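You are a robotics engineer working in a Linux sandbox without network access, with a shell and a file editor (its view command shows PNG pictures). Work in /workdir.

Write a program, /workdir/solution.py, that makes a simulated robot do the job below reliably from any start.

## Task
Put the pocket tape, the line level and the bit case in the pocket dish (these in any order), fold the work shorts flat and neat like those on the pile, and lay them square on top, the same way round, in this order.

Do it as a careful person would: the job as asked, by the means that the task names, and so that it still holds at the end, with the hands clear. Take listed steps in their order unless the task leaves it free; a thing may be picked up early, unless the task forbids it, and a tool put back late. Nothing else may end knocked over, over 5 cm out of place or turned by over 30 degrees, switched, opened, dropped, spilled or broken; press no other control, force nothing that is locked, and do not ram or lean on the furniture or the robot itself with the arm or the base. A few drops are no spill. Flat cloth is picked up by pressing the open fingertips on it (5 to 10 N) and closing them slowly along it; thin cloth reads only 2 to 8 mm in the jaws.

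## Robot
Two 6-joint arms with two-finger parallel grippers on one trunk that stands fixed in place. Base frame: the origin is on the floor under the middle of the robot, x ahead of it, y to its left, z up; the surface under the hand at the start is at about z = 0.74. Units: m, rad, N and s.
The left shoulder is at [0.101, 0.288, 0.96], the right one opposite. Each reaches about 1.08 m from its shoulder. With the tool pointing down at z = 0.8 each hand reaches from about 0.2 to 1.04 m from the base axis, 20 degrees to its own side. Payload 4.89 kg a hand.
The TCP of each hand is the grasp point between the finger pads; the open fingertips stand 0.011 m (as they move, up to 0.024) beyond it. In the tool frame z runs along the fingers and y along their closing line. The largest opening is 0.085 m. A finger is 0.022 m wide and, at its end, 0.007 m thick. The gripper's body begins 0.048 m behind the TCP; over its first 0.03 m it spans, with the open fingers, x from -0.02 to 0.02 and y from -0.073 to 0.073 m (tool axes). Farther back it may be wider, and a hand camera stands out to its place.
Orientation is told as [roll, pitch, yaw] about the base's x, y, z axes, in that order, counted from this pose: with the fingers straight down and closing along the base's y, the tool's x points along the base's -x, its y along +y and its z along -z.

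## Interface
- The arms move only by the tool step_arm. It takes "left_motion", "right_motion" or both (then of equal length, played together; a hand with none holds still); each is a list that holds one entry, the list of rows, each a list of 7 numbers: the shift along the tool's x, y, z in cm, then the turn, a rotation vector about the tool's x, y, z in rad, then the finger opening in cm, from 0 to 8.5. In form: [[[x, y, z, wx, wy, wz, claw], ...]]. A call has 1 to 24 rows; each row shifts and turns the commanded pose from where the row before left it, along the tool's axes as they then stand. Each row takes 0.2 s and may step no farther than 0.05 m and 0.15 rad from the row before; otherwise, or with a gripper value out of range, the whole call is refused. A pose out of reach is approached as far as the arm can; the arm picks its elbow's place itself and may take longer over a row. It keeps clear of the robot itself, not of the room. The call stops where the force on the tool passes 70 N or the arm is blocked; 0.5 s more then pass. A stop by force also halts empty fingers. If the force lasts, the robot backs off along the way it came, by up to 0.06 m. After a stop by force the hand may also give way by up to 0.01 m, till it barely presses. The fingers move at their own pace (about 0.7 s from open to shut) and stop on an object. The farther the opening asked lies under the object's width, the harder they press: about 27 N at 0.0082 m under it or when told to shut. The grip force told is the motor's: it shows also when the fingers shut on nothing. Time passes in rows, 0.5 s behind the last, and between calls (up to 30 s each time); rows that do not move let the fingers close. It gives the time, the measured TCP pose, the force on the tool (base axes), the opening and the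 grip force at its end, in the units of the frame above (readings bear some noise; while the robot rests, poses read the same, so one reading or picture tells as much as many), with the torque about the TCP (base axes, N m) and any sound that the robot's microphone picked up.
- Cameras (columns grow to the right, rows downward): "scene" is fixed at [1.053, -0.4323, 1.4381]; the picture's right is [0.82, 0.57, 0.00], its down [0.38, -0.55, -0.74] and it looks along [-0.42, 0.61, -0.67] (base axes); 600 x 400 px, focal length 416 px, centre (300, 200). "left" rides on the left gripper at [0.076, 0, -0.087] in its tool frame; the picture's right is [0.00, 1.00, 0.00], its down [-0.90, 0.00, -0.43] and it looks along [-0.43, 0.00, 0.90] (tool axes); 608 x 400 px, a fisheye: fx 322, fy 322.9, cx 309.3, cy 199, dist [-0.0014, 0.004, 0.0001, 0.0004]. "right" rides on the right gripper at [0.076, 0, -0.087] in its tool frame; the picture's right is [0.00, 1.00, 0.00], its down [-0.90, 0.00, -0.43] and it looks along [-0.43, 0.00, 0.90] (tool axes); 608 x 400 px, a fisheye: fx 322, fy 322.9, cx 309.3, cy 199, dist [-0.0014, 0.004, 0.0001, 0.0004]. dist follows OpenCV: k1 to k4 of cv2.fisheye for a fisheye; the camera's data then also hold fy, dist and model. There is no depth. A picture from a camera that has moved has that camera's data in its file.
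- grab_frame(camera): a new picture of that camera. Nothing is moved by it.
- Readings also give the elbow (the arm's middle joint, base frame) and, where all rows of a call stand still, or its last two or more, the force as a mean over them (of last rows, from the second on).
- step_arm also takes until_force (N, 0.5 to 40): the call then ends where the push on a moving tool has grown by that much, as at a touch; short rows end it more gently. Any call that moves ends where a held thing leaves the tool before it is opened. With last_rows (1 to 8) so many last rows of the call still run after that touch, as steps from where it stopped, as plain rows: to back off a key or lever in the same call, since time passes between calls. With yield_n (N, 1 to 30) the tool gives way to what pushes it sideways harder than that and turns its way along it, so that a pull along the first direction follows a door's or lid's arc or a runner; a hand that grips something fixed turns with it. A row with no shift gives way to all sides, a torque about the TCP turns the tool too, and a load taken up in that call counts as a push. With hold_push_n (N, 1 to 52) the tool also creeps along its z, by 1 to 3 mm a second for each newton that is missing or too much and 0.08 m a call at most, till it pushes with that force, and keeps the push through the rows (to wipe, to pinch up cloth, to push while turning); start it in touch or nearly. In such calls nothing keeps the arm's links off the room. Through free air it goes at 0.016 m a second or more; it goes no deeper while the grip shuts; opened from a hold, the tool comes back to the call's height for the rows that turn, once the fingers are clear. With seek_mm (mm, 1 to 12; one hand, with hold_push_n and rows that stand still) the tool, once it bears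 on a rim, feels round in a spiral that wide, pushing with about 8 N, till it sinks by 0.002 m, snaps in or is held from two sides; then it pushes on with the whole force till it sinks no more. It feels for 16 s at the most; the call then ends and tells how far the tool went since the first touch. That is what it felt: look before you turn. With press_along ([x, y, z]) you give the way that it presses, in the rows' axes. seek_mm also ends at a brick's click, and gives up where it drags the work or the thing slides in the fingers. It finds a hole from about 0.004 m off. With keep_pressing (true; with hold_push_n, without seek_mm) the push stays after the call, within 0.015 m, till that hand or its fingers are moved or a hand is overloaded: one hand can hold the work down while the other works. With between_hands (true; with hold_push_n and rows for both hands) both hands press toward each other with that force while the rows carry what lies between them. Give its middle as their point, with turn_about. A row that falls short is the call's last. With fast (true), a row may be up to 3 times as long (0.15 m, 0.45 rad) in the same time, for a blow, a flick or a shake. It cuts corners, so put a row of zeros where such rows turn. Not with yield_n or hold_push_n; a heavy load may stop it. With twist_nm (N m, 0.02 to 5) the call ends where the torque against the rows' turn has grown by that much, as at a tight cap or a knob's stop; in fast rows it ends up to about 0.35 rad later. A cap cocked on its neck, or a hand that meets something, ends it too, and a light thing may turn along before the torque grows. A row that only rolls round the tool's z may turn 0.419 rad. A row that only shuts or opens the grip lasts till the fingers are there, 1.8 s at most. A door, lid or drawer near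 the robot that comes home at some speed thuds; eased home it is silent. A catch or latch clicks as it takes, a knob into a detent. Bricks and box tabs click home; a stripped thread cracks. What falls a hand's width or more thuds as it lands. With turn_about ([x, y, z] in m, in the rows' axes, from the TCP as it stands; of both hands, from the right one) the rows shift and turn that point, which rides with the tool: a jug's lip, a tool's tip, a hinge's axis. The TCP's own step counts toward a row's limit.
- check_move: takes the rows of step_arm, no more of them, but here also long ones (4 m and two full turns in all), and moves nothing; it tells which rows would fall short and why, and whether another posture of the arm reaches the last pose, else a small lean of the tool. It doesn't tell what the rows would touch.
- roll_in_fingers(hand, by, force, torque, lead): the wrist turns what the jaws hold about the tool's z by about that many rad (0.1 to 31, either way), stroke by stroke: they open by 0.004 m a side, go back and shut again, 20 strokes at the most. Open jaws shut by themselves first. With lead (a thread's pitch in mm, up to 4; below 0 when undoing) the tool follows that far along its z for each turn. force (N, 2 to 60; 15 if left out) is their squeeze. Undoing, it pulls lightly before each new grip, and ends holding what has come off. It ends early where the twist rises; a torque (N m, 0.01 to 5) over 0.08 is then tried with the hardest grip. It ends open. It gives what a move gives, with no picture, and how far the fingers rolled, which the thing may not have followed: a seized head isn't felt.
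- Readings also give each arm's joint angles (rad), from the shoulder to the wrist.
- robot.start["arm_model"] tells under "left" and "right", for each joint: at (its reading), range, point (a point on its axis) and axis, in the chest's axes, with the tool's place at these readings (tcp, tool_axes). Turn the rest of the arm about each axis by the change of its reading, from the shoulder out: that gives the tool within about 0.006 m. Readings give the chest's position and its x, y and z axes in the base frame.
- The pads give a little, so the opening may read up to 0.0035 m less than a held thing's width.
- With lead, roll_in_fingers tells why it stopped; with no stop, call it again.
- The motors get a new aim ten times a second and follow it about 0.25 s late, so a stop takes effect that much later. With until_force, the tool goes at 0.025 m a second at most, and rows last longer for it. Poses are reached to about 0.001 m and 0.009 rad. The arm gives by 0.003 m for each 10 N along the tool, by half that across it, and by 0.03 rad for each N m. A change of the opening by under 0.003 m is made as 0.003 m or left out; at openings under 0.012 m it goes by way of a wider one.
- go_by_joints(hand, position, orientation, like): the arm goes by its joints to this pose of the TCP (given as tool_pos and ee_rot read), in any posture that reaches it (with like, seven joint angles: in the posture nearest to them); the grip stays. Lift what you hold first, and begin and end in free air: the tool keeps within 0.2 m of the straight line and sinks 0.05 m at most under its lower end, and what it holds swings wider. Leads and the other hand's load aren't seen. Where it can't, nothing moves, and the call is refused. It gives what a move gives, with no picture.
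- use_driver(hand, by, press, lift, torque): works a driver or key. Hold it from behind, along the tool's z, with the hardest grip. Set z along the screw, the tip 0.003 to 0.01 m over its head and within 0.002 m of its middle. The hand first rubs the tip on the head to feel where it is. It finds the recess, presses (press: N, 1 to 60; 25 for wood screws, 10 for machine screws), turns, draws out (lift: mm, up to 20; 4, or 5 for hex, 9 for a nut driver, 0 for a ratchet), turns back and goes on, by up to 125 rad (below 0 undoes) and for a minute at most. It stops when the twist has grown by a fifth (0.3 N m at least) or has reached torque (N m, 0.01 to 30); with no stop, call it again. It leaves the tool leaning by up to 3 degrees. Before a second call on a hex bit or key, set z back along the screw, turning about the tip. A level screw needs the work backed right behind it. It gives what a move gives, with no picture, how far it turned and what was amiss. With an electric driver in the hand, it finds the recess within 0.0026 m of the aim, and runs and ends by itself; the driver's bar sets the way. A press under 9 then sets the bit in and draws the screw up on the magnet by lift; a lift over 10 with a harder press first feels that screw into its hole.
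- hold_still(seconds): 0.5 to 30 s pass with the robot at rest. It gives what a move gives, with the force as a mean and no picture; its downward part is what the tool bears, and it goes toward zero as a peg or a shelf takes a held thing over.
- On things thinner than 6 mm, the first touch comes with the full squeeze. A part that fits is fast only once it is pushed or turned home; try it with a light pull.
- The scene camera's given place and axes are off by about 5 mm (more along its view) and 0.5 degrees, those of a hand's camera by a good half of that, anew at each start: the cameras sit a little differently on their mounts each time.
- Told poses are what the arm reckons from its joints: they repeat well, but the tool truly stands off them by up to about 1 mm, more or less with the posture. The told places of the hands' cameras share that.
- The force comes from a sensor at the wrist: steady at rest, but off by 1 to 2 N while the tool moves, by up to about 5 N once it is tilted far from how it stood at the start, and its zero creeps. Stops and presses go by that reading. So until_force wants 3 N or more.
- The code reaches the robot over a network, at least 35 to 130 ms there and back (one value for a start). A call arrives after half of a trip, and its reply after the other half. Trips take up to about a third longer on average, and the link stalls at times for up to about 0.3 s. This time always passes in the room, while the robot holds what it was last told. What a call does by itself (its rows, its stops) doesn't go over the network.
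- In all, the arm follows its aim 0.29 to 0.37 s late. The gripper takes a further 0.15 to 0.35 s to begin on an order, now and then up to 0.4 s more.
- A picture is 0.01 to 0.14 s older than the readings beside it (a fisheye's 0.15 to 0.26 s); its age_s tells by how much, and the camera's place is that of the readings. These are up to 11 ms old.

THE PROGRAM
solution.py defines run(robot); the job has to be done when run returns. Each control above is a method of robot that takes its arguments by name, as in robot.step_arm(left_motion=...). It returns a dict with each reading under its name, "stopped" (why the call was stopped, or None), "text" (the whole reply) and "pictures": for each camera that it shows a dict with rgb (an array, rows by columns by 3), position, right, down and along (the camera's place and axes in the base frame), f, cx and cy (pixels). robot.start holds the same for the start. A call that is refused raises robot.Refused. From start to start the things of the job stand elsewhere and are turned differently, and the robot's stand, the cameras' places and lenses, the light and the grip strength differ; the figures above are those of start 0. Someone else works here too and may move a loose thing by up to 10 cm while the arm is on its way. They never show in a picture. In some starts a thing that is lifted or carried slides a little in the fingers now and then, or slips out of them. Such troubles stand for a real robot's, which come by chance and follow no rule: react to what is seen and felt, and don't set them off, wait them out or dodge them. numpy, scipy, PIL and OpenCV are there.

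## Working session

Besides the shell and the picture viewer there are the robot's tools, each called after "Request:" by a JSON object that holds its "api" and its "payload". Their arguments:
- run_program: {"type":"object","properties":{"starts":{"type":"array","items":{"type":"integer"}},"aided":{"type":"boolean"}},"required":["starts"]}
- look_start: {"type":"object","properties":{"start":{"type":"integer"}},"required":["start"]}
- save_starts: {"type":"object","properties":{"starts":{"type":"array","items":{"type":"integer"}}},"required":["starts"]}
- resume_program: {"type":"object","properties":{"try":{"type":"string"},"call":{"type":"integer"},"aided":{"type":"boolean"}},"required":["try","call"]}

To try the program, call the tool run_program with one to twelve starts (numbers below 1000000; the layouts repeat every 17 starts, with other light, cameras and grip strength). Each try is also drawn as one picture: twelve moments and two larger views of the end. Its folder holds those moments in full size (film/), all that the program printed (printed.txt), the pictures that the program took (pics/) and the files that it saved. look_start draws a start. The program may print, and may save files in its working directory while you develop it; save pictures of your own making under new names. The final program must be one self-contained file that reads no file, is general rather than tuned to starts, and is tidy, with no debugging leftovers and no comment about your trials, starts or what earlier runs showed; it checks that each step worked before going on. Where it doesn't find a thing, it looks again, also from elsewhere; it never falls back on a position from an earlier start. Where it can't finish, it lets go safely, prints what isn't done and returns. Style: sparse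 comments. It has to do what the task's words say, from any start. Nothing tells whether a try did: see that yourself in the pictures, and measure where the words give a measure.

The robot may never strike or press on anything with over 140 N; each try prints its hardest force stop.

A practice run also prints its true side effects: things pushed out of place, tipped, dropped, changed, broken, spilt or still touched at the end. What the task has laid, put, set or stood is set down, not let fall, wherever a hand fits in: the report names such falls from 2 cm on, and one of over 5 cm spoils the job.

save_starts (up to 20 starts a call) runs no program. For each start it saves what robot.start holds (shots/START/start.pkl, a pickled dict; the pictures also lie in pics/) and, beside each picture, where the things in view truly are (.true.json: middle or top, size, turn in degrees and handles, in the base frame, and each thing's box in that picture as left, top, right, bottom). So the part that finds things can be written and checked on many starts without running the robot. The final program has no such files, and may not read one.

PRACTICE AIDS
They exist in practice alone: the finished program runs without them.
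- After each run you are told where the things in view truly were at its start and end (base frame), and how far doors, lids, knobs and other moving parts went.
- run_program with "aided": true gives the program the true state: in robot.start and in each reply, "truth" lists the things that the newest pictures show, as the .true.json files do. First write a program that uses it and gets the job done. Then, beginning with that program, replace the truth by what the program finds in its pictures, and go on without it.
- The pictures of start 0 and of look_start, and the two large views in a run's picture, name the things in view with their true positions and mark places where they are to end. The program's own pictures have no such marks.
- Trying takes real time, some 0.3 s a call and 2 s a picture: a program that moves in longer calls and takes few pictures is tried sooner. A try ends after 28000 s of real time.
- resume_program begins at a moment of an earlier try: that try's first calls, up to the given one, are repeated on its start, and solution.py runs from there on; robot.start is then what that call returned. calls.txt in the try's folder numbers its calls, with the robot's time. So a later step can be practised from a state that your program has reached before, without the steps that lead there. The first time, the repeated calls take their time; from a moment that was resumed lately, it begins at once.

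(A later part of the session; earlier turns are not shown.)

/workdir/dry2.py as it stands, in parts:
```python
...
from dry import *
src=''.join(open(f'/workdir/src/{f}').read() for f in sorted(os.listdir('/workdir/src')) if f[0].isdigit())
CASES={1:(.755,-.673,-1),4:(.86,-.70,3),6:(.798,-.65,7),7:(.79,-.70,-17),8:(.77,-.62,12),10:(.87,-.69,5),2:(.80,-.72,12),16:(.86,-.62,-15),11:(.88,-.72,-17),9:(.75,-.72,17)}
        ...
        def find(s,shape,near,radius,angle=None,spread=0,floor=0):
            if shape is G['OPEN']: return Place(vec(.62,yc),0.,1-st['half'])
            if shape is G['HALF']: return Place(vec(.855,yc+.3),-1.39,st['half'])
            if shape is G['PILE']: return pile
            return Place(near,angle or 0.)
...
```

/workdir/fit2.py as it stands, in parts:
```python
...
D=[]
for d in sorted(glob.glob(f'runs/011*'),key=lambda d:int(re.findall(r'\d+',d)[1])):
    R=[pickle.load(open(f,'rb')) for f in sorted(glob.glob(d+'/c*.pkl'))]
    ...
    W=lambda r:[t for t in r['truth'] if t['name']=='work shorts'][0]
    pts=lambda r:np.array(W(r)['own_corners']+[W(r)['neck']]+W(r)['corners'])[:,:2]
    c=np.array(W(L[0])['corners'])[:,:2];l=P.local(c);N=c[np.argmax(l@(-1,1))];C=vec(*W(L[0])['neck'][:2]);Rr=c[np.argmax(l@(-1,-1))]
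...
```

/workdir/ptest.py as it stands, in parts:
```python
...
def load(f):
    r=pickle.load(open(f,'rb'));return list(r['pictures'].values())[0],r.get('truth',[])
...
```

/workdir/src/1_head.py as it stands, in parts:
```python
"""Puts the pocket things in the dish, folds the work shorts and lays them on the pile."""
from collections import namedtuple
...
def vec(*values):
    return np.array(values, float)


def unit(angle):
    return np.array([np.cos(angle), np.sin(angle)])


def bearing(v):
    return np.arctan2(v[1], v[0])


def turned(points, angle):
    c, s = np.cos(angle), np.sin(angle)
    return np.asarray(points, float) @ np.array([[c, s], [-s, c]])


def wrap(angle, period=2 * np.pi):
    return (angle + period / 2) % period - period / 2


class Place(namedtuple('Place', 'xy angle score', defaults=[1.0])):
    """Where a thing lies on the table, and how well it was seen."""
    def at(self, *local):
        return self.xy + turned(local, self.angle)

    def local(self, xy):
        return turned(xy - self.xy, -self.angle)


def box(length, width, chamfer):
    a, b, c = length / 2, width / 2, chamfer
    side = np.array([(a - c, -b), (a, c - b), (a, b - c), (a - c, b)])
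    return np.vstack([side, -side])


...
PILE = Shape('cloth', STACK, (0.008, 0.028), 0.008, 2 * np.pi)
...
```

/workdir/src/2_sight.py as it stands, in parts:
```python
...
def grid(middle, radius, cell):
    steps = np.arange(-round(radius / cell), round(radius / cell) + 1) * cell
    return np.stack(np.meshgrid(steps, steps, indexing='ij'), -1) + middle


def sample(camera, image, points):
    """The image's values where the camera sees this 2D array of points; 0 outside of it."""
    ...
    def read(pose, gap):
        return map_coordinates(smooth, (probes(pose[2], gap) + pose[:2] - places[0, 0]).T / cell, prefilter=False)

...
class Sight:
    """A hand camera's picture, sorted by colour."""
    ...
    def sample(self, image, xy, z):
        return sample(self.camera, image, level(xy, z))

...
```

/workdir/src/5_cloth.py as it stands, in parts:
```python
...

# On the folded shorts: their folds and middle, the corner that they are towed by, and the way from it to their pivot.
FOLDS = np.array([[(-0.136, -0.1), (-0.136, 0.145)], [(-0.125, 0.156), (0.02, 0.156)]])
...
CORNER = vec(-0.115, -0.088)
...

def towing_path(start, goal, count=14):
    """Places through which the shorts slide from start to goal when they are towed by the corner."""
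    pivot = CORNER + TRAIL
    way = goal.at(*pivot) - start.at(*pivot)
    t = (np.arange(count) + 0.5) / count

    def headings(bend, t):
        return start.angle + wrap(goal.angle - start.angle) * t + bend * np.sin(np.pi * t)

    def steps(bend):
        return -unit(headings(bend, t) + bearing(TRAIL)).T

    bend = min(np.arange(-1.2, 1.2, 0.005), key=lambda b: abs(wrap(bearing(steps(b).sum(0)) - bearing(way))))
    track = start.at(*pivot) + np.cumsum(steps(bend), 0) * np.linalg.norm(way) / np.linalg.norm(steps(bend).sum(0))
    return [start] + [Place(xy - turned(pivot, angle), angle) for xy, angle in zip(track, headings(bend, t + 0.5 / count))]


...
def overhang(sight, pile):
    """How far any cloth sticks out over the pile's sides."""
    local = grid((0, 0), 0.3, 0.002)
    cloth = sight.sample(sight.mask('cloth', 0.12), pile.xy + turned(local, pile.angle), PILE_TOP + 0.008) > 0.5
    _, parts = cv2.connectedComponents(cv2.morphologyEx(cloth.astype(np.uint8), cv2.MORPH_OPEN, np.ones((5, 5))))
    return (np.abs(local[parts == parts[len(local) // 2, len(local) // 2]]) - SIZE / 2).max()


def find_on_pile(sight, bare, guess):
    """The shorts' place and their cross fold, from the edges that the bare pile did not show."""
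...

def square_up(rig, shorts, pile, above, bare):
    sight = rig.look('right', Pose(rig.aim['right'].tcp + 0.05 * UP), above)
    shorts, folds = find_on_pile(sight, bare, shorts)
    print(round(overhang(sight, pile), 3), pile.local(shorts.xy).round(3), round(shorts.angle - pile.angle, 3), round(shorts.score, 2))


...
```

View /workdir/runs/013_start7/film.png

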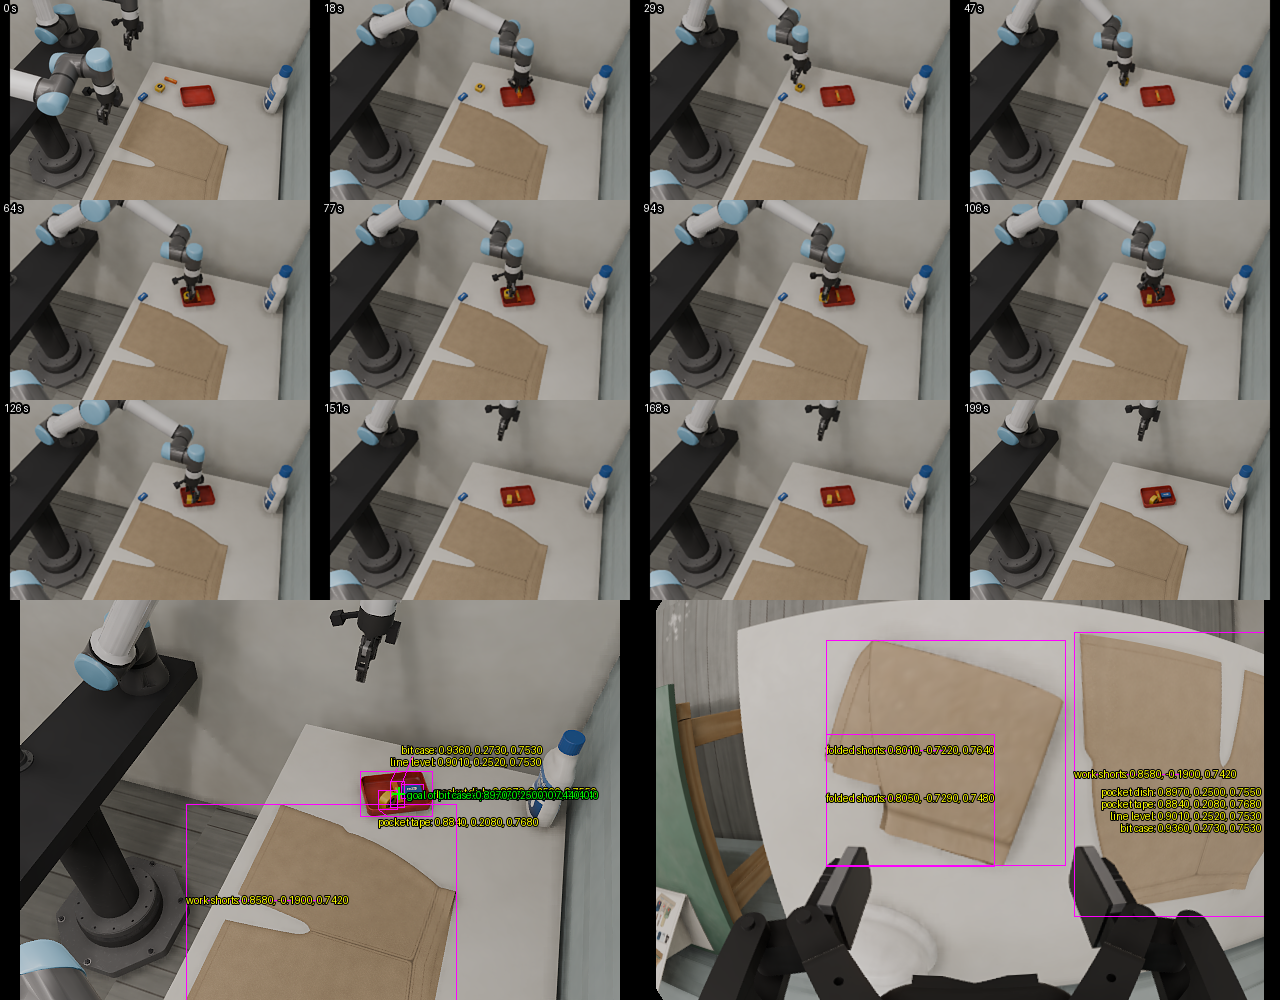

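```bash
cd /workdir && python3 - <<'E'
import pickle,glob,cv2,numpy as np
ims=[]
for d,ks in (('013_start7',(18,24,26,32,36,42,52,66)),):
    for k in ks:
        r=pickle.load(open(f'runs/{d}/c{k:03d}.pkl','rb'))
        print(k,np.round(r['aim']['left'][0],3),[(t['name'],t['centre'],t.get('yaw'),t.get('tilt'),t.get('size')) for t in r['truth'] if t['name'] in('pocket tape','pocket dish')])
        ims.append(r['pictures']['left']['rgb'][:,:,::-1])
cv2.imwrite('v/a.png',np.vstack([np.hstack([ims[i] for i in s]) for s in((0,2,3),(4,5,7))]))
E
grep -n -B12 -A22 "search<put" runs/013_start31/log.txt | cut -c1-140 | head -70
```

```text
18 [0.688 0.251 0.831] [('pocket tape', [0.685, 0.25, 0.752], 74.0, 0, [0.053, 0.048, 0.024]), ('pocket dish', [0.893, 0.253, 0.755], -65.0, 0, [0.12, 0.17, 0.03])]
24 [0.78 0.3  1.1 ] [('pocket tape', [0.694, 0.303, 0.752], 92.0, 0, [0.053, 0.048, 0.024]), ('pocket dish', [0.893, 0.253, 0.755], -65.0, 0, [0.12, 0.17, 0.03])]
26 [0.697 0.305 0.831] [('pocket tape', [0.694, 0.303, 0.752], 92.0, 0, [0.053, 0.048, 0.024]), ('pocket dish', [0.893, 0.253, 0.755], -65.0, 0, [0.12, 0.17, 0.03])]
32 [0.853 0.234 0.808] [('pocket tape', [0.85, 0.231, 0.781], 117.0, 6, [0.053, 0.048, 0.024]), ('pocket dish', [0.894, 0.253, 0.755], -65.0, 0, [0.12, 0.17, 0.03])]
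36 [0.803 0.234 0.928] [('pocket tape', [0.8, 0.232, 0.901], 116.0, 7, [0.053, 0.048, 0.024]), ('pocket dish', [0.894, 0.253, 0.755], -65.0, 0, [0.12, 0.17, 0.03])]
42 [0.854 0.234 0.808] [('pocket tape', [0.85, 0.232, 0.781], 116.0, 7, [0.053, 0.048, 0.024]), ('pocket dish', [0.894, 0.253, 0.755], -65.0, 0, [0.12, 0.17, 0.03])]
52 [0.854 0.235 0.808] [('pocket tape', [0.85, 0.232, 0.779], 116.0, 8, [0.053, 0.048, 0.024]), ('pocket dish', [0.894, 0.253, 0.755], -65.0, 0, [0.12, 0.17, 0.03])]
66 [0.78 0.3  1.1 ] [('pocket tape', [0.861, 0.204, 0.768], 102.0, 90, [0.053, 0.048, 0.024]), ('pocket dish', [0.894, 0.253, 0.755], -65.0, 0, [0.12, 0.17, 0.03])]
47-31 look left pick<fill_dish
48-    find blue [0.6276 0.2647] 1.119 1.0
49-32 54.6 pick l[0.627, 0.266, 0.802] F0.6 op52.4 
50-33 56.9 pick l[0.627, 0.265, 0.766] F0.9 op52.4 
51-34 59.4 pick l[0.627, 0.265, 0.766] F0.7 op30.0 
52-35 60.5 pick l[0.628, 0.265, 0.811] F-0.5 op30.0 
53-36 63.8 put l[0.975, 0.192, 0.81] F-0.5 op30.0 
54-37 look left put<fill_dish
55-    find DISH [0.9324 0.2049] -0.317 0.84
56-38 66.0 put l[0.975, 0.192, 0.787] F1.1 op30.0 stopped in row 7 (left hand): the force on the tool changed by as much as was asked; the c
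57-39 67.1 put l[0.975, 0.193, 0.811] F-0.8 op30.0 
58-40 68.7 search l[0.924, 0.193, 0.93] F-0.5 op30.0 
59:41 look left search<put<fill_dish
60-    find DISH [0.9372 0.2029] -0.314 0.84
61-42 70.8 put l[0.976, 0.19, 0.81] F0.0 op30.0 
62-43 look left put<fill_dish
63-    find DISH [0.9324 0.205 ] -0.319 0.84
64-44 72.9 put l[0.977, 0.19, 0.788] F2.1 op30.0 stopped in row 7 (left hand): the force on the tool changed by as much as was asked; the co
65-45 73.9 put l[0.976, 0.19, 0.81] F-1.0 op30.0 
66-46 75.5 search l[0.924, 0.191, 0.93] F-0.7 op30.0 
67:47 look left search<put<fill_dish
68-    find DISH [0.9373 0.2029] -0.313 0.84
69-48 77.5 put l[0.977, 0.19, 0.81] F-0.4 op30.0 
70-49 look left put<fill_dish
71-    find DISH [0.9324 0.2047] -0.321 0.84
72-50 79.7 put l[0.978, 0.19, 0.788] F1.0 op30.0 stopped in row 7 (left hand): the force on the tool changed by as much as was asked; the co
73-51 80.7 put l[0.976, 0.19, 0.81] F-0.5 op30.0 
74-52 82.3 search l[0.924, 0.191, 0.929] F-0.6 op30.0 
75:53 look left search<put<fill_dish
76-    find DISH [0.9375 0.2026] -0.314 0.84
77-54 88.4 set_free l[0.925, 0.189, 0.812] F1.0 op30.0 stopped in row 24 (left hand): the force on the tool changed by as much as was asked;
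78-55 89.8 set_free l[0.925, 0.189, 0.812] F0.0 op42.2 
79-56 90.8 set_free l[0.925, 0.189, 0.842] F-0.2 op42.2 
80-57 93.1 survey l[0.775, 0.302, 1.097] F0.2 op85.1 
81-58 look left survey<fill_dish
82-    find DISH [0.9357 0.2052] -0.311 1.0
83-    find yellow [0.8975 0.2151] -0.322 1.0
84-    find orange [0.9391 0.2025] 1.26 0.74
85-    find blue [0.9798 0.1775] -0.339 0.75
86-59 96.5 stack_shorts l[0.723, 0.199, 0.949] F0.2 op85.1 
87-60 97.7 search r[0.78, -0.67, 1.1] F-0.3 op85.1 
88-61 look right search<find_pile<stack_shorts
89-    find PILE [ 0.793  -0.7321] 0.326 1.0
90-62 99.4 find_pile r[0.784, -0.732, 1.1] F-0.4 op85.1 
91-63 look right find_pile<stack_shorts
92-    find PILE [ 0.7926 -0.7331] 0.321 1.0
93-64 103.2 find_shorts r[0.76, -0.15, 1.171] F-0.4 op85.1 
94-65 look right find_shorts<stack_shorts
95-    find OPEN [ 0.6208 -0.1913] 0.006 1.0
96-    find HALF [0.9356 0.0739] -1.742 0.39
97-66 107.7 fold_lengthwise l[0.662, -0.192, 0.834] F0.7 op85.1 r[0.882, -0.439, 0.901] F0.2 op60.4 
```

View /workdir/v/a.png

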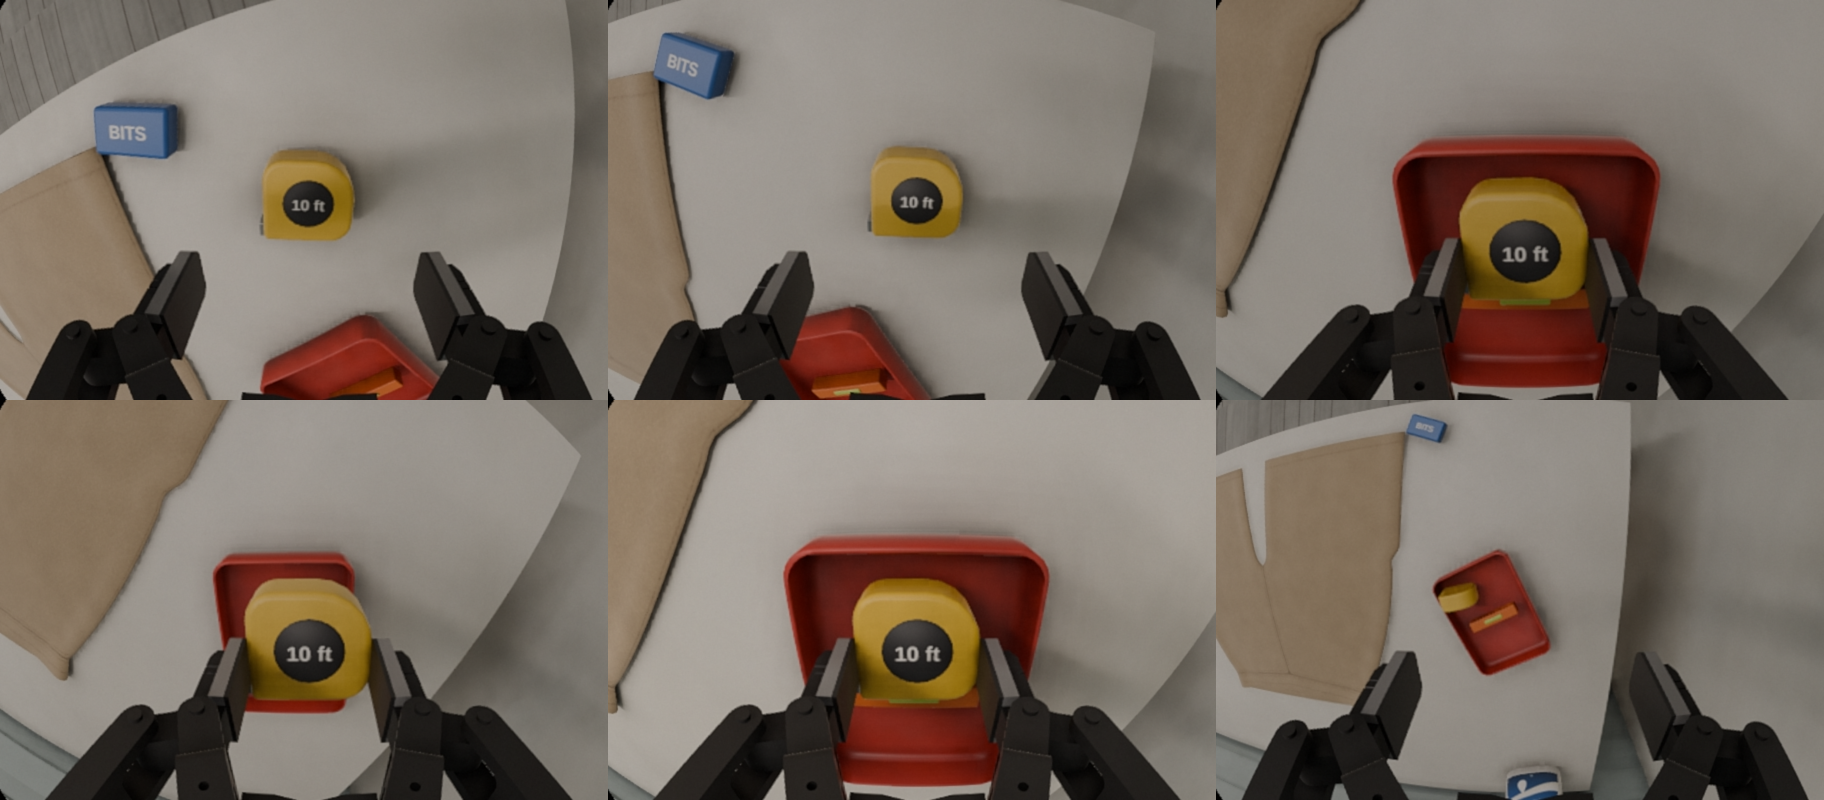

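```bash
cd /workdir && cat > etest3.py <<'E'
import pickle,json,glob,sys,os,re
exec(''.join(open(f'/workdir/src/{f}').read() for f in sorted(os.listdir('/workdir/src')) if f[0].isdigit()))
ims=[]
for d in sorted(sum((glob.glob(f'runs/{a}*') for a in sys.argv[1].split(',')),[]),key=lambda d:(d[:8],int(re.findall(r'\d+',d)[1]))):
    R=[pickle.load(open(f,'rb')) for f in sorted(glob.glob(d+'/c*.pkl'))]
    L=[r for r in R if 'square_up' in r['who']]
    if not L: continue
    b=[r for r in R if r['who'].startswith('find_pile')][-1];bare=Sight(b['pictures']['right'])
    P=bare.find(PILE,vec(.8,-.67),.2)
    for k,r in enumerate(L):
        s=Sight(r['pictures']['right'])
        p,e=find_on_pile(s,bare,P)
        msg=f'{d[5:]} {k} pile {P.xy.round(2)} {P.angle:.2f} oh {overhang(s,P):.3f} {P.local(p.xy).round(3)} {p.angle-P.angle:.3f} s {p.score:.2f} angles {bearing(e[0,1]-e[0,0])-np.pi/2-P.angle:.3f} {bearing(e[1,1]-e[1,0])-P.angle:.3f}'
        if r['truth']:
            t=max([t for t in r['truth'] if t['name']=='folded shorts'] or [t for t in b['truth'] if t['name']=='folded shorts'],key=lambda t:t['centre'][2]);T=Place(vec(*t['centre'][:2]),np.radians(t['yaw']+90))
            w=[t for t in r['truth'] if t['name']=='work shorts'][0]
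            c=T.local(np.array(w['corners']+w['own_corners']+[w['neck']])[:,:2])*1e3
            f=lambda q:tuple(int(round(v)) for v in q)
            msg+=f"\n     NL{f(c[np.argmax(c@(-1,1))])} NR{f(c[np.argmax(c@(-1,-1))])} neck{f(c[8])} hem{f(c[4])}{f(c[5])} waist{f(c[6])}{f(c[7])} top {w['top_z']}"
        print(msg)
        g=grid((0.0,0),.2,.0015)[::-1,::-1];im=np.ascontiguousarray(s.sample(s.camera['rgb'],P.xy+turned(g,P.angle),.784).astype(np.uint8)[:,:,::-1])
        px=lambda q:tuple(int(round(v)) for v in((g[0,0]-P.local(q))/.0015)[::-1])
        if len(sys.argv)>2:
            for a,c in e: cv2.line(im,px(a),px(c),(0,0,255),1)
        cv2.polylines(im,[np.array([px(P.at(*q)) for q in box(.278,.317,0)])],True,(255,0,0),1)
        cv2.putText(im,d[5:]+f' {k}',(3,12),0,.4,(0,0,255),1);ims.append((k,im))
ims=[i for k,i in sorted(ims,key=lambda a:a[0])]
while len(ims)%6: ims.append(ims[0]*0)
cv2.imwrite('v/a.png',np.vstack([np.hstack(ims[i:i+6]) for i in range(0,len(ims),6)]))
E
python3 etest3.py 013 l; for s in 2 3 9 31 33; do echo == $s; grep -A2 -E "confirm|fold_across<|find_shorts<" runs/013_start$s/log.txt | grep find\  | tr -s ' ' | tr '\n' ';'; echo; done
```

```text
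013_start2 0 pile [ 0.84 -0.72] 0.10 oh 0.042 [0.041 0.036] 0.159 s 0.12 angles 0.171 0.138
     NL(-168, 153) NR(-116, -125) neck(104, 209) hem(65, -97)(51, -86) waist(137, 18)(144, 54) top 0.803
013_start3 0 pile [ 0.76 -0.67] 0.16 oh 0.021 [-0.014  0.005] 0.043 s 0.60 angles 0.059 0.016
     NL(-152, 153) NR(-140, -129) neck(127, 168) hem(47, -130)(31, -130) waist(135, -26)(135, -19) top 0.806
013_start9 0 pile [ 0.79 -0.67] 0.04 oh 0.017 [-0.009  0.003] 0.064 s 0.47 angles 0.078 0.042
     NL(-150, 140) NR(-126, -132) neck(136, 162) hem(61, -124)(43, -118) waist(139, -28)(152, -10) top 0.811
013_start31 0 pile [ 0.79 -0.73] 0.32 oh 0.019 [0.044 0.013] 0.086 s 0.14 angles 0.095 0.071
     NL(-138, 156) NR(-131, -128) neck(130, 166) hem(57, -133)(39, -126) waist(136, -26)(143, 1) top 0.801
013_start33 0 pile [ 0.81 -0.6 ] -0.27 oh 0.019 [-0.003  0.008] 0.098 s 0.44 angles 0.098 0.097
     NL(-155, 148) NR(-127, -136) neck(116, 173) hem(73, -124)(42, -111) waist(135, -19)(138, 3) top 0.805
== 2
 find OPEN [ 0.6181 -0.1893] 0.01 1.0; find HALF [0.932 0.0777] -1.737 0.39; find OPEN [ 0.6189 -0.1892] 0.004 1.0; find OPEN [ 0.6743 -0.2571] 0.491 0.22; find HALF [0.8551 0.113 ] -1.394 0.89; find HALF [0.8778 0.1075] -1.445 0.94; find PILE [ 0.836 -0.6971] 0.083 0.79; find FOLDED [ 0.8666 -0.2326] 0.969 0.75;
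== 3
 find OPEN [ 0.6152 -0.1398] -0.002 1.0; find HALF [0.9333 0.1225] -1.751 0.39; find OPEN [ 0.6186 -0.14 ] 0.004 0.98; find OPEN [ 0.651 -0.2019] 0.341 0.24; find HALF [0.8582 0.1545] -1.393 0.99; find HALF [0.8701 0.1467] -1.425 0.79; find PILE [ 0.7528 -0.6534] 0.176 0.84; find FOLDED [ 0.8878 -0.1979] 0.993 0.74;
== 9
 find OPEN [ 0.6202 -0.1878] 0.003 1.0; find HALF [0.9389 0.0734] -1.752 0.39; find OPEN [ 0.618 -0.1895] 0.003 1.0; find OPEN [ 0.6598 -0.2471] 0.366 0.24; find HALF [0.8605 0.1124] -1.386 0.95; find HALF [0.849 0.1331] -1.369 0.81; find PILE [ 0.7852 -0.6584] 0.047 0.9; find FOLDED [ 0.8796 -0.1994] 0.899 0.76;
== 31
 find OPEN [ 0.6208 -0.1913] 0.006 1.0; find HALF [0.9356 0.0739] -1.742 0.39; find OPEN [ 0.6206 -0.19 ] 0.01 0.99; find OPEN [ 0.6524 -0.2474] 0.327 0.26; find HALF [0.8658 0.1056] -1.412 0.97; find HALF [0.8574 0.1328] -1.399 0.79; find PILE [ 0.7888 -0.7015] 0.281 0.66; find FOLDED [ 0.8871 -0.2589] 0.969 0.93;
== 33
 find OPEN [ 0.6173 -0.0891] -0.005 0.95; find HALF [0.9395 0.1652] -1.756 0.39; find OPEN [ 0.6193 -0.0926] 0.003 1.0; find OPEN [ 0.6576 -0.1581] 0.365 0.22; find HALF [0.859 0.199] -1.378 0.9; find HALF [0.8582 0.1998] -1.389 0.89; find PILE [ 0.8013 -0.601 ] -0.275 0.8; find FOLDED [ 0.8916 -0.125 ] 0.996 0.88;
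```

View /workdir/v/a.png

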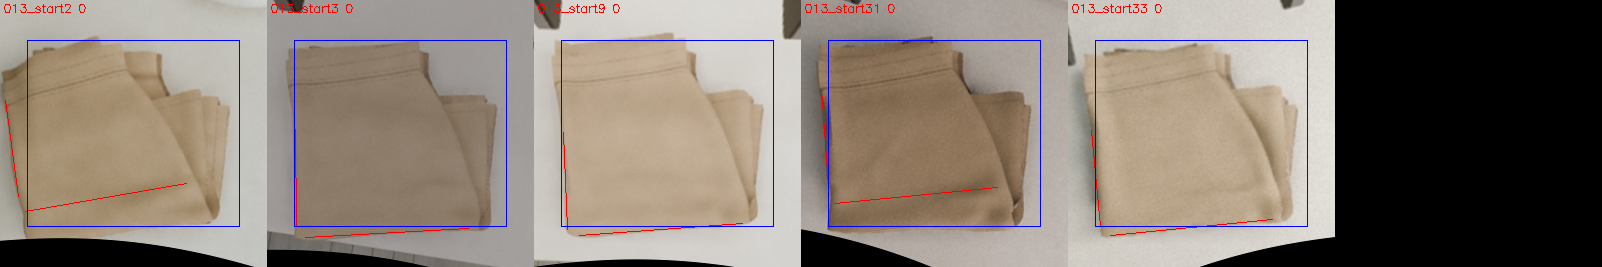

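```bash
cd /workdir && python3 vw.py 013 find_shorts "(0.54,1.02,-0.42,0.28)" .0022 .75 && cp v/a.png v/b.png && python3 - <<'E'
import pickle,glob,cv2,numpy as np
ims=[]
for s in (2,3,9,31,33):
    R=[pickle.load(open(f,'rb')) for f in sorted(glob.glob(f'runs/013_start{s}/c*.pkl'))]
    r=[r for r in R if r['who'].startswith('fold_across')][-1]
    ims.append(r['pictures']['left']['rgb'][:,:,::-1])
    w=[t for t in r['truth'] if t['name']=='work shorts'][0];print(s,w['own_corners'],w['neck'],w['corners'])
ims.append([r for r in R if r['who'].startswith('confirm')][-1]['pictures']['left']['rgb'][:,:,::-1])
cv2.imwrite('v/a.png',np.vstack([np.hstack(ims[:3]),np.hstack(ims[3:])]))
E
```

```text
2 [[1.031, -0.279, 0.747], [1.019, -0.312, 0.741], [0.99, -0.136, 0.76], [0.976, -0.118, 0.745]] [0.824, -0.032, 0.759] [[0.825, -0.031, 0.749], [0.69, -0.268, 0.765], [0.936, -0.417, 0.754], [1.031, -0.279, 0.747]]
3 [[1.037, -0.243, 0.745], [1.023, -0.279, 0.742], [1.002, -0.105, 0.762], [0.999, -0.109, 0.747]] [0.844, 0.005, 0.746] [[0.844, 0.005, 0.746], [0.689, -0.219, 0.769], [0.933, -0.376, 0.763], [1.037, -0.243, 0.745]]
9 [[1.035, -0.251, 0.747], [1.008, -0.289, 0.741], [1.003, -0.113, 0.762], [1.001, -0.101, 0.744]] [0.848, -0.001, 0.753] [[0.848, -0.001, 0.753], [0.7, -0.239, 0.767], [0.938, -0.382, 0.76], [1.035, -0.251, 0.747]]
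31 [[1.043, -0.305, 0.751], [1.007, -0.344, 0.741], [0.997, -0.167, 0.771], [0.986, -0.155, 0.745]] [0.839, -0.062, 0.754] [[0.839, -0.062, 0.754], [0.696, -0.28, 0.767], [0.934, -0.432, 0.771], [1.043, -0.305, 0.751]]
33 [[1.049, -0.156, 0.745], [0.947, -0.219, 0.741], [1.003, -0.034, 0.766], [0.994, -0.033, 0.745]] [0.843, 0.073, 0.757] [[0.843, 0.073, 0.757], [0.694, -0.146, 0.772], [0.937, -0.3, 0.771], [1.049, -0.156, 0.745]]
```

View /workdir/v/b.png

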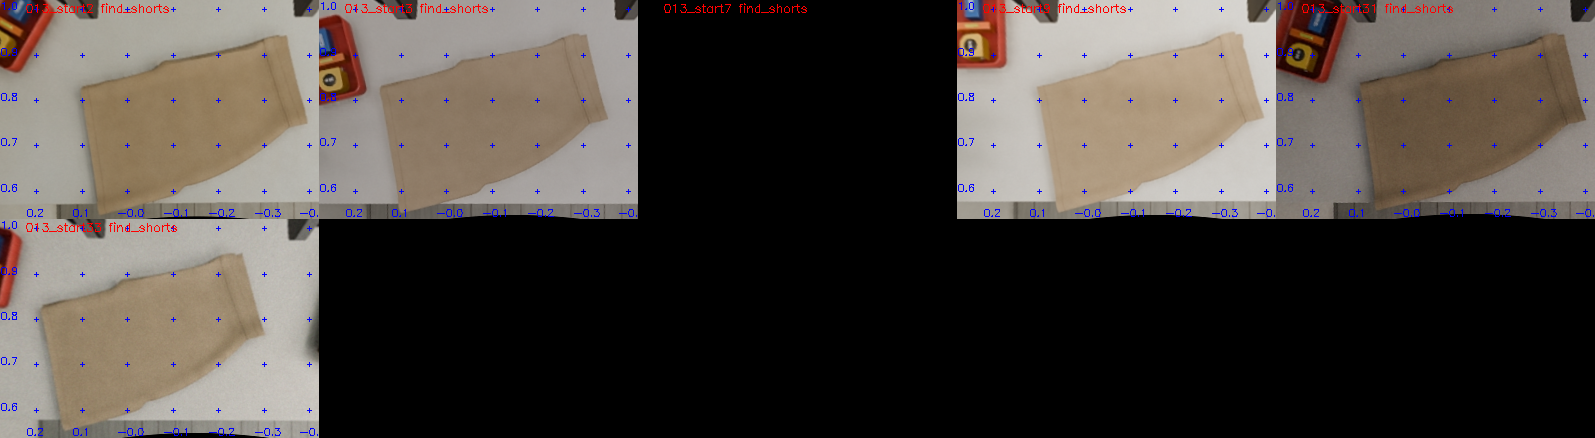

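View /workdir/v/a.png

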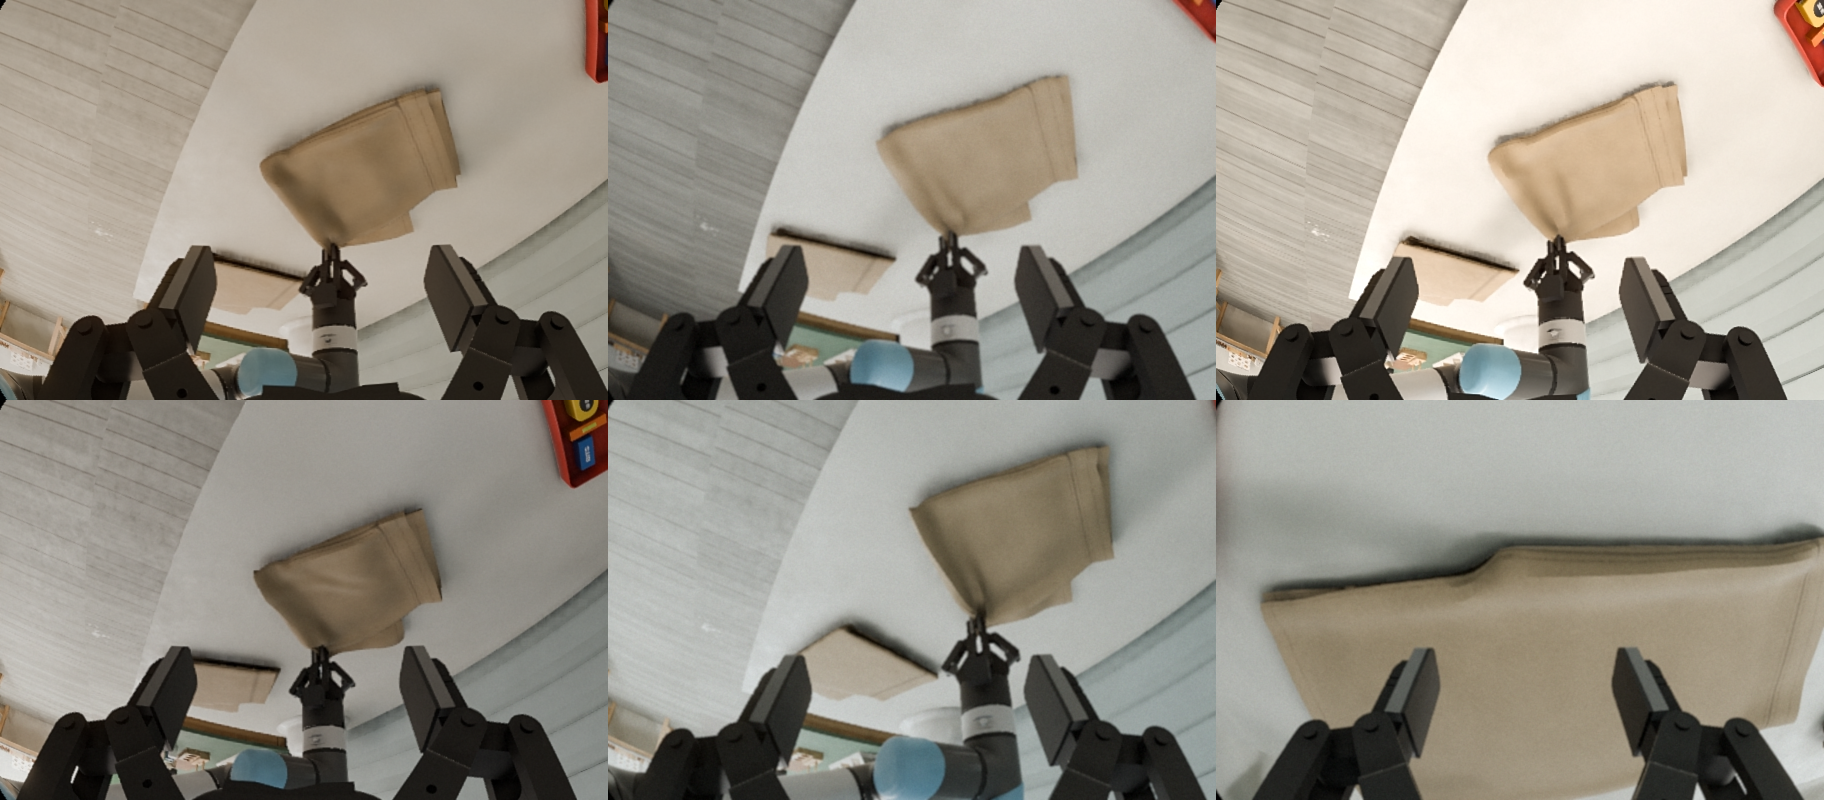

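```bash
cd /workdir && cat > fit3.py <<'E'
import pickle,json,glob,sys,os,re
from scipy.optimize import least_squares
def load(srcdir):
    G={};exec(''.join(open(f'/workdir/{srcdir}/{f}').read() for f in sorted(os.listdir('/workdir/'+srcdir)) if f[0].isdigit()),G);return G
OLD=load('src_old1');exec(''.join(open(f'/workdir/src/{f}').read() for f in sorted(os.listdir('/workdir/src')) if f[0].isdigit()))
D=[]
for d in sorted(glob.glob(f'runs/011*')+glob.glob('runs/013*'),key=lambda d:(d[:8],int(re.findall(r'\d+',d)[1]))):
    R=[pickle.load(open(f,'rb')) for f in sorted(glob.glob(d+'/c*.pkl'))]
    L=[r for r in R if 'lay_on' in r['who'] or 'square_up' in r['who']]
    if not L: continue
    F=[r for r in R if r['who'].startswith('fold_across')][0]
    b=[r for r in R if np.allclose(r['aim']['right'][0],L[0]['aim']['right'][0],atol=.004) and 'right' in r['pictures'] and r is not L[0] and not any(r is l for l in L)][-1];bare=Sight(b['pictures']['right'])
    P=bare.find(PILE,vec(.8,-.67),.2)
    g0=vec(.9,P.xy[1]+.33)
    if '011' in d:
        C=OLD['CORNER'];f=Place(g0-turned(C,.95),.95)
        path=[g0]+[p.at(*C) for p in OLD['towing_path'](f,Place(P.at(.055,0),P.angle),C,14)[0]]
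    else:
        f=Place(g0-turned(CORNER,.95),.95);path=[p.at(*CORNER) for p in towing_path(f,Place(P.at(.004,0),P.angle-.01))]
    W=lambda r:[t for t in r['truth'] if t['name']=='work shorts'][0]
    def key(r,a):
        c=np.array(W(r)['corners'])[:,:2];l=turned(c,-a)
        return np.array([c[np.argmax(l@(-1,1))],c[np.argmax(l@(-1,-1))],W(r)['neck'][:2],W(r)['own_corners'][0][:2],W(r)['own_corners'][2][:2],W(r)['centre'][:2]])
    A=key(F,.95)-g0;B=key(L[0],P.angle)-path[-1]
    rot=np.arctan2((A[:,0]*B[:,1]-A[:,1]*B[:,0]).sum(),(A*B).sum())
    a=.95+rot
    print(d[5:],P.xy.round(2),round(P.angle,2),'rigid',round(a-P.angle,3),'each',[round(float(wrap(bearing(q)-bearing(p)+.95-P.angle)),2) for p,q in zip(A,B)])
    print('    laid',(turned(A,-.95)*1e3).round().astype(int).tolist(),'\n    end ',(turned(B,-a)*1e3).round().astype(int).tolist())
    D.append((path,a,turned(A,-.95),P,'013' in d))
pickle.dump([(p,a,A,tuple(P),n) for p,a,A,P,n in D],open('/tmp/D.pkl','wb'))
def sim(way,off,d,a):
    w=way[0]+unit(a+off)*d
    for p,q in zip(way,way[1:]):
        for t in np.linspace(0,1,11)[1:]:
            g=p+(q-p)*t;w=g+(w-g)/np.linalg.norm(w-g)*d
    return bearing(w-g)-off
for L in(.1,.14,.17,.2,.23,.28):
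    r=least_squares(lambda x:[sim(w,x[0],L,.95)-a for w,a,*_ in D],[1.]);print(L,r.x.round(3),r.fun.round(3),r.fun.std().round(3))
E
python3 fit3.py
```

```text
011_start1 [ 0.75 -0.67] -0.02 rigid -0.177 each [-0.22, -0.12, -0.17, -0.1, -0.17, -0.24]
    laid [[-21, 239], [-13, -47], [229, 237], [162, -67], [235, 50], [80, 105]] 
    end  [[-10, 243], [-9, -44], [229, 242], [177, -58], [240, 52], [94, 108]]
011_start4 [ 0.87 -0.67] 0.03 rigid -0.253 each [-0.29, -0.3, -0.24, -0.19, -0.25, -0.33]
    laid [[-26, 241], [-19, -47], [220, 244], [188, -39], [221, 58], [76, 112]] 
    end  [[-17, 245], [-14, -30], [221, 250], [205, -28], [234, 62], [94, 117]]
011_start6 [ 0.8  -0.65] 0.12 rigid -0.193 each [-0.23, -0.58, -0.18, -0.11, -0.19, -0.25]
    laid [[-22, 240], [-11, -51], [232, 234], [160, -69], [231, 44], [80, 104]] 
    end  [[-13, 242], [-21, -31], [231, 237], [176, -59], [236, 46], [93, 106]]
011_start7 [ 0.8  -0.72] -0.3 rigid -0.298 each [-0.3, -0.64, -0.29, -0.23, -0.3, -0.39]
    laid [[-23, 234], [-9, -59], [223, 230], [162, -60], [217, 37], [73, 100]] 
    end  [[-23, 232], [-23, -42], [221, 231], [185, -53], [226, 37], [88, 100]]
011_start8 [ 0.77 -0.62] 0.21 rigid -0.177 each [-0.23, -0.67, -0.17, -0.08, -0.16, -0.21]
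    laid [[-31, 234], [-6, -49], [239, 237], [154, -55], [239, 43], [80, 108]] 
    end  [[-19, 236], [-20, -28], [239, 241], [165, -42], [242, 47], [90, 113]]
011_start10 [ 0.86 -0.69] 0.06 rigid -0.241 each [-0.26, -0.9, -0.23, -0.16, -0.25, -0.29]
    laid [[-24, 245], [-4, -51], [223, 247], [164, -62], [224, 61], [77, 109]] 
    end  [[-19, 247], [-26, -29], [222, 252], [176, -51], [232, 60], [88, 113]]
013_start2 [ 0.84 -0.72] 0.1 rigid 0.11 each [0.11, -0.0, 0.1, 0.2, 0.11, 0.1]
    laid [[-26, 239], [-5, -48], [243, 268], [163, -45], [255, 72], [90, 122]] 
    end  [[-26, 245], [-8, -38], [250, 267], [175, -32], [261, 74], [98, 131]]
013_start3 [ 0.76 -0.67] 0.16 rigid 0.031 each [0.05, -0.28, 0.03, 0.08, 0.02, 0.01]
    laid [[-25, 241], [-11, -49], [247, 245], [158, -56], [249, 53], [85, 109]] 
    end  [[-29, 239], [-25, -42], [250, 246], [162, -49], [252, 52], [91, 112]]
013_start9 [ 0.79 -0.67] 0.04 rigid 0.037 each [0.04, -0.11, 0.02, 0.13, 0.03, 0.02]
    laid [[-31, 224], [-8, -53], [249, 242], [155, -55], [248, 51], [87, 106]] 
    end  [[-31, 226], [-15, -46], [255, 241], [172, -44], [253, 50], [95, 112]]
013_start31 [ 0.79 -0.73] 0.32 rigid 0.028 each [0.03, -0.32, 0.02, 0.09, 0.02, 0.05]
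    laid [[-19, 237], [-4, -45], [242, 248], [163, -59], [248, 58], [91, 108]] 
    end  [[-20, 243], [-19, -41], [247, 248], [168, -49], [250, 56], [94, 116]]
013_start33 [ 0.81 -0.6 ] -0.27 rigid 0.073 each [0.1, -0.19, 0.07, 0.1, 0.06, 0.06]
    laid [[-20, 239], [-4, -49], [244, 245], [178, -56], [250, 52], [92, 106]] 
    end  [[-26, 236], [-18, -49], [246, 243], [182, -51], [252, 50], [97, 108]]
0.1 [0.818] [-0.033 -0.059 -0.005 -0.06   0.067 -0.052 -0.051  0.105  0.046  0.128
 -0.086] 0.071
0.14 [0.922] [-0.003  0.019  0.022  0.03   0.052  0.018 -0.085  0.002 -0.009  0.007
 -0.054] 0.037
0.17 [1.001] [ 0.013  0.066  0.034  0.092  0.039  0.059 -0.108 -0.058 -0.042 -0.064
 -0.036] 0.061
0.2 [1.08] [ 0.026  0.103  0.042  0.147  0.027  0.09  -0.128 -0.106 -0.069 -0.122
 -0.02 ] 0.091
0.23 [1.159] [ 0.036  0.131  0.047  0.195  0.015  0.114 -0.145 -0.143 -0.09  -0.169
 -0.007] 0.117
0.28 [1.295] [ 0.049  0.163  0.05   0.259 -0.001  0.139 -0.169 -0.188 -0.115 -0.229
  0.014] 0.15
```

```bash
cd /workdir
cat kin.py; python3 - <<'E'
import pickle
s=pickle.load(open('/workdir/shots/2/start.pkl','rb'));print(s['arm_model']['left']['range'],s['arm_model']['left']['point'][:2])
E
```

```text
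import numpy as np,pickle
from scipy.spatial.transform import Rotation as Rot
from scipy.optimize import least_squares
R0=np.diag([-1.,1.,-1.])
M=pickle.load(open('/workdir/shots/0/start.pkl','rb'))['arm_model']
IDX=[0,1,3,4,5,6]
def fk(h,q,all=False):
    m=M[h];R=np.eye(3);t=np.zeros(3);pts=[]
    for k,i in enumerate(IDX):
        a=np.array(m['axis'][i]);p=np.array(m['point'][i])
        pts.append(R@p+t+[0,0,.96])
        Ri=Rot.from_rotvec(a/np.linalg.norm(a)*(q[k]-m['at'][i])).as_matrix()
        t=R@(p-Ri@p)+t;R=R@Ri
    P=R@np.array(m['tcp'])+t+[0,0,.96];Rt=R@np.array(m['tool_axes']).T
    return (P,Rt,pts) if all else (P,Rt)
def ik(h,p,R,q0=None):
    m=M[h]
    if q0 is None:q0=np.array(m['at'])[IDX]
    lo,hi=np.array(m['range'])[IDX].T
    def f(q):
        P,Rt=fk(h,q);return np.r_[P-p,0.3*Rot.from_matrix(Rt@R.T).as_rotvec()]
    r=least_squares(f,q0,bounds=(lo,hi));return r.x,np.linalg.norm(r.fun)
if __name__=='__main__':
    for h,b in(('left',np.array([.06,.42])),('right',np.array([.06,-.42]))):
      for tilt in (0,15,30,45,60,75):
        az=-0.4 if h=='left' else 0.3
        best=0
        for r in np.arange(.85,1.15,.005):
            R=Rot.from_euler('z',az).as_matrix()@Rot.from_euler('y',-np.radians(tilt)).as_matrix()@R0
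            q,e=ik(h,np.r_[b+r*np.array([np.cos(az),np.sin(az)]),.76],R)
            if e<1e-3:best=r
            else:break
        print(h,tilt,round(best,3))
def tool(yaw=0,lean=0,az=0):
    ax=np.array([np.sin(az),-np.cos(az),0])
    return (Rot.from_rotvec(ax*lean)*Rot.from_euler('z',yaw)).as_matrix()@R0
def caps(h,q):
    P,Rt,p=fk(h,q,True)
    sh=p[1];ax=sh-p[0];ax/=np.linalg.norm(ax)
    el=p[2];w1=p[3];w2=p[4];wc=P-Rt[:,2]*0.242
    cam=P+Rt@np.array([.076,0,-.087])
    return [(sh,el+ax*.131,.06),(el+ax*.131,el,.06),(el,w1,.045),(w1,w2,.045),(w2,wc,.045),(wc,P-Rt[:,2]*.06,.045),(P-Rt[:,2]*.06,P,.025),(cam,cam,.03)]
def clear(ql,qr):
    t=np.linspace(0,1,12)[:,None];best=(9,)
    for i,(a,b,r) in enumerate(caps('left',ql)):
        for j,(c,d,s) in enumerate(caps('right',qr)):
            D=np.linalg.norm((a+(b-a)*t)[:,None]-(c+(d-c)*t)[None],axis=-1).min()-r-s
            best=min(best,(round(D,3),i,j))
    return best
[[-2.96706, 2.96706], [-1.65806, 1.95477], [0.0, 0.0], [0.03491, 2.86234], [-1.15192, 4.76475], [-2.96706, 2.96706], [-3.05433, 3.05433]] [[0.06, 0.42, 0.0], [0.0818, 0.2837, 0.0]]
```

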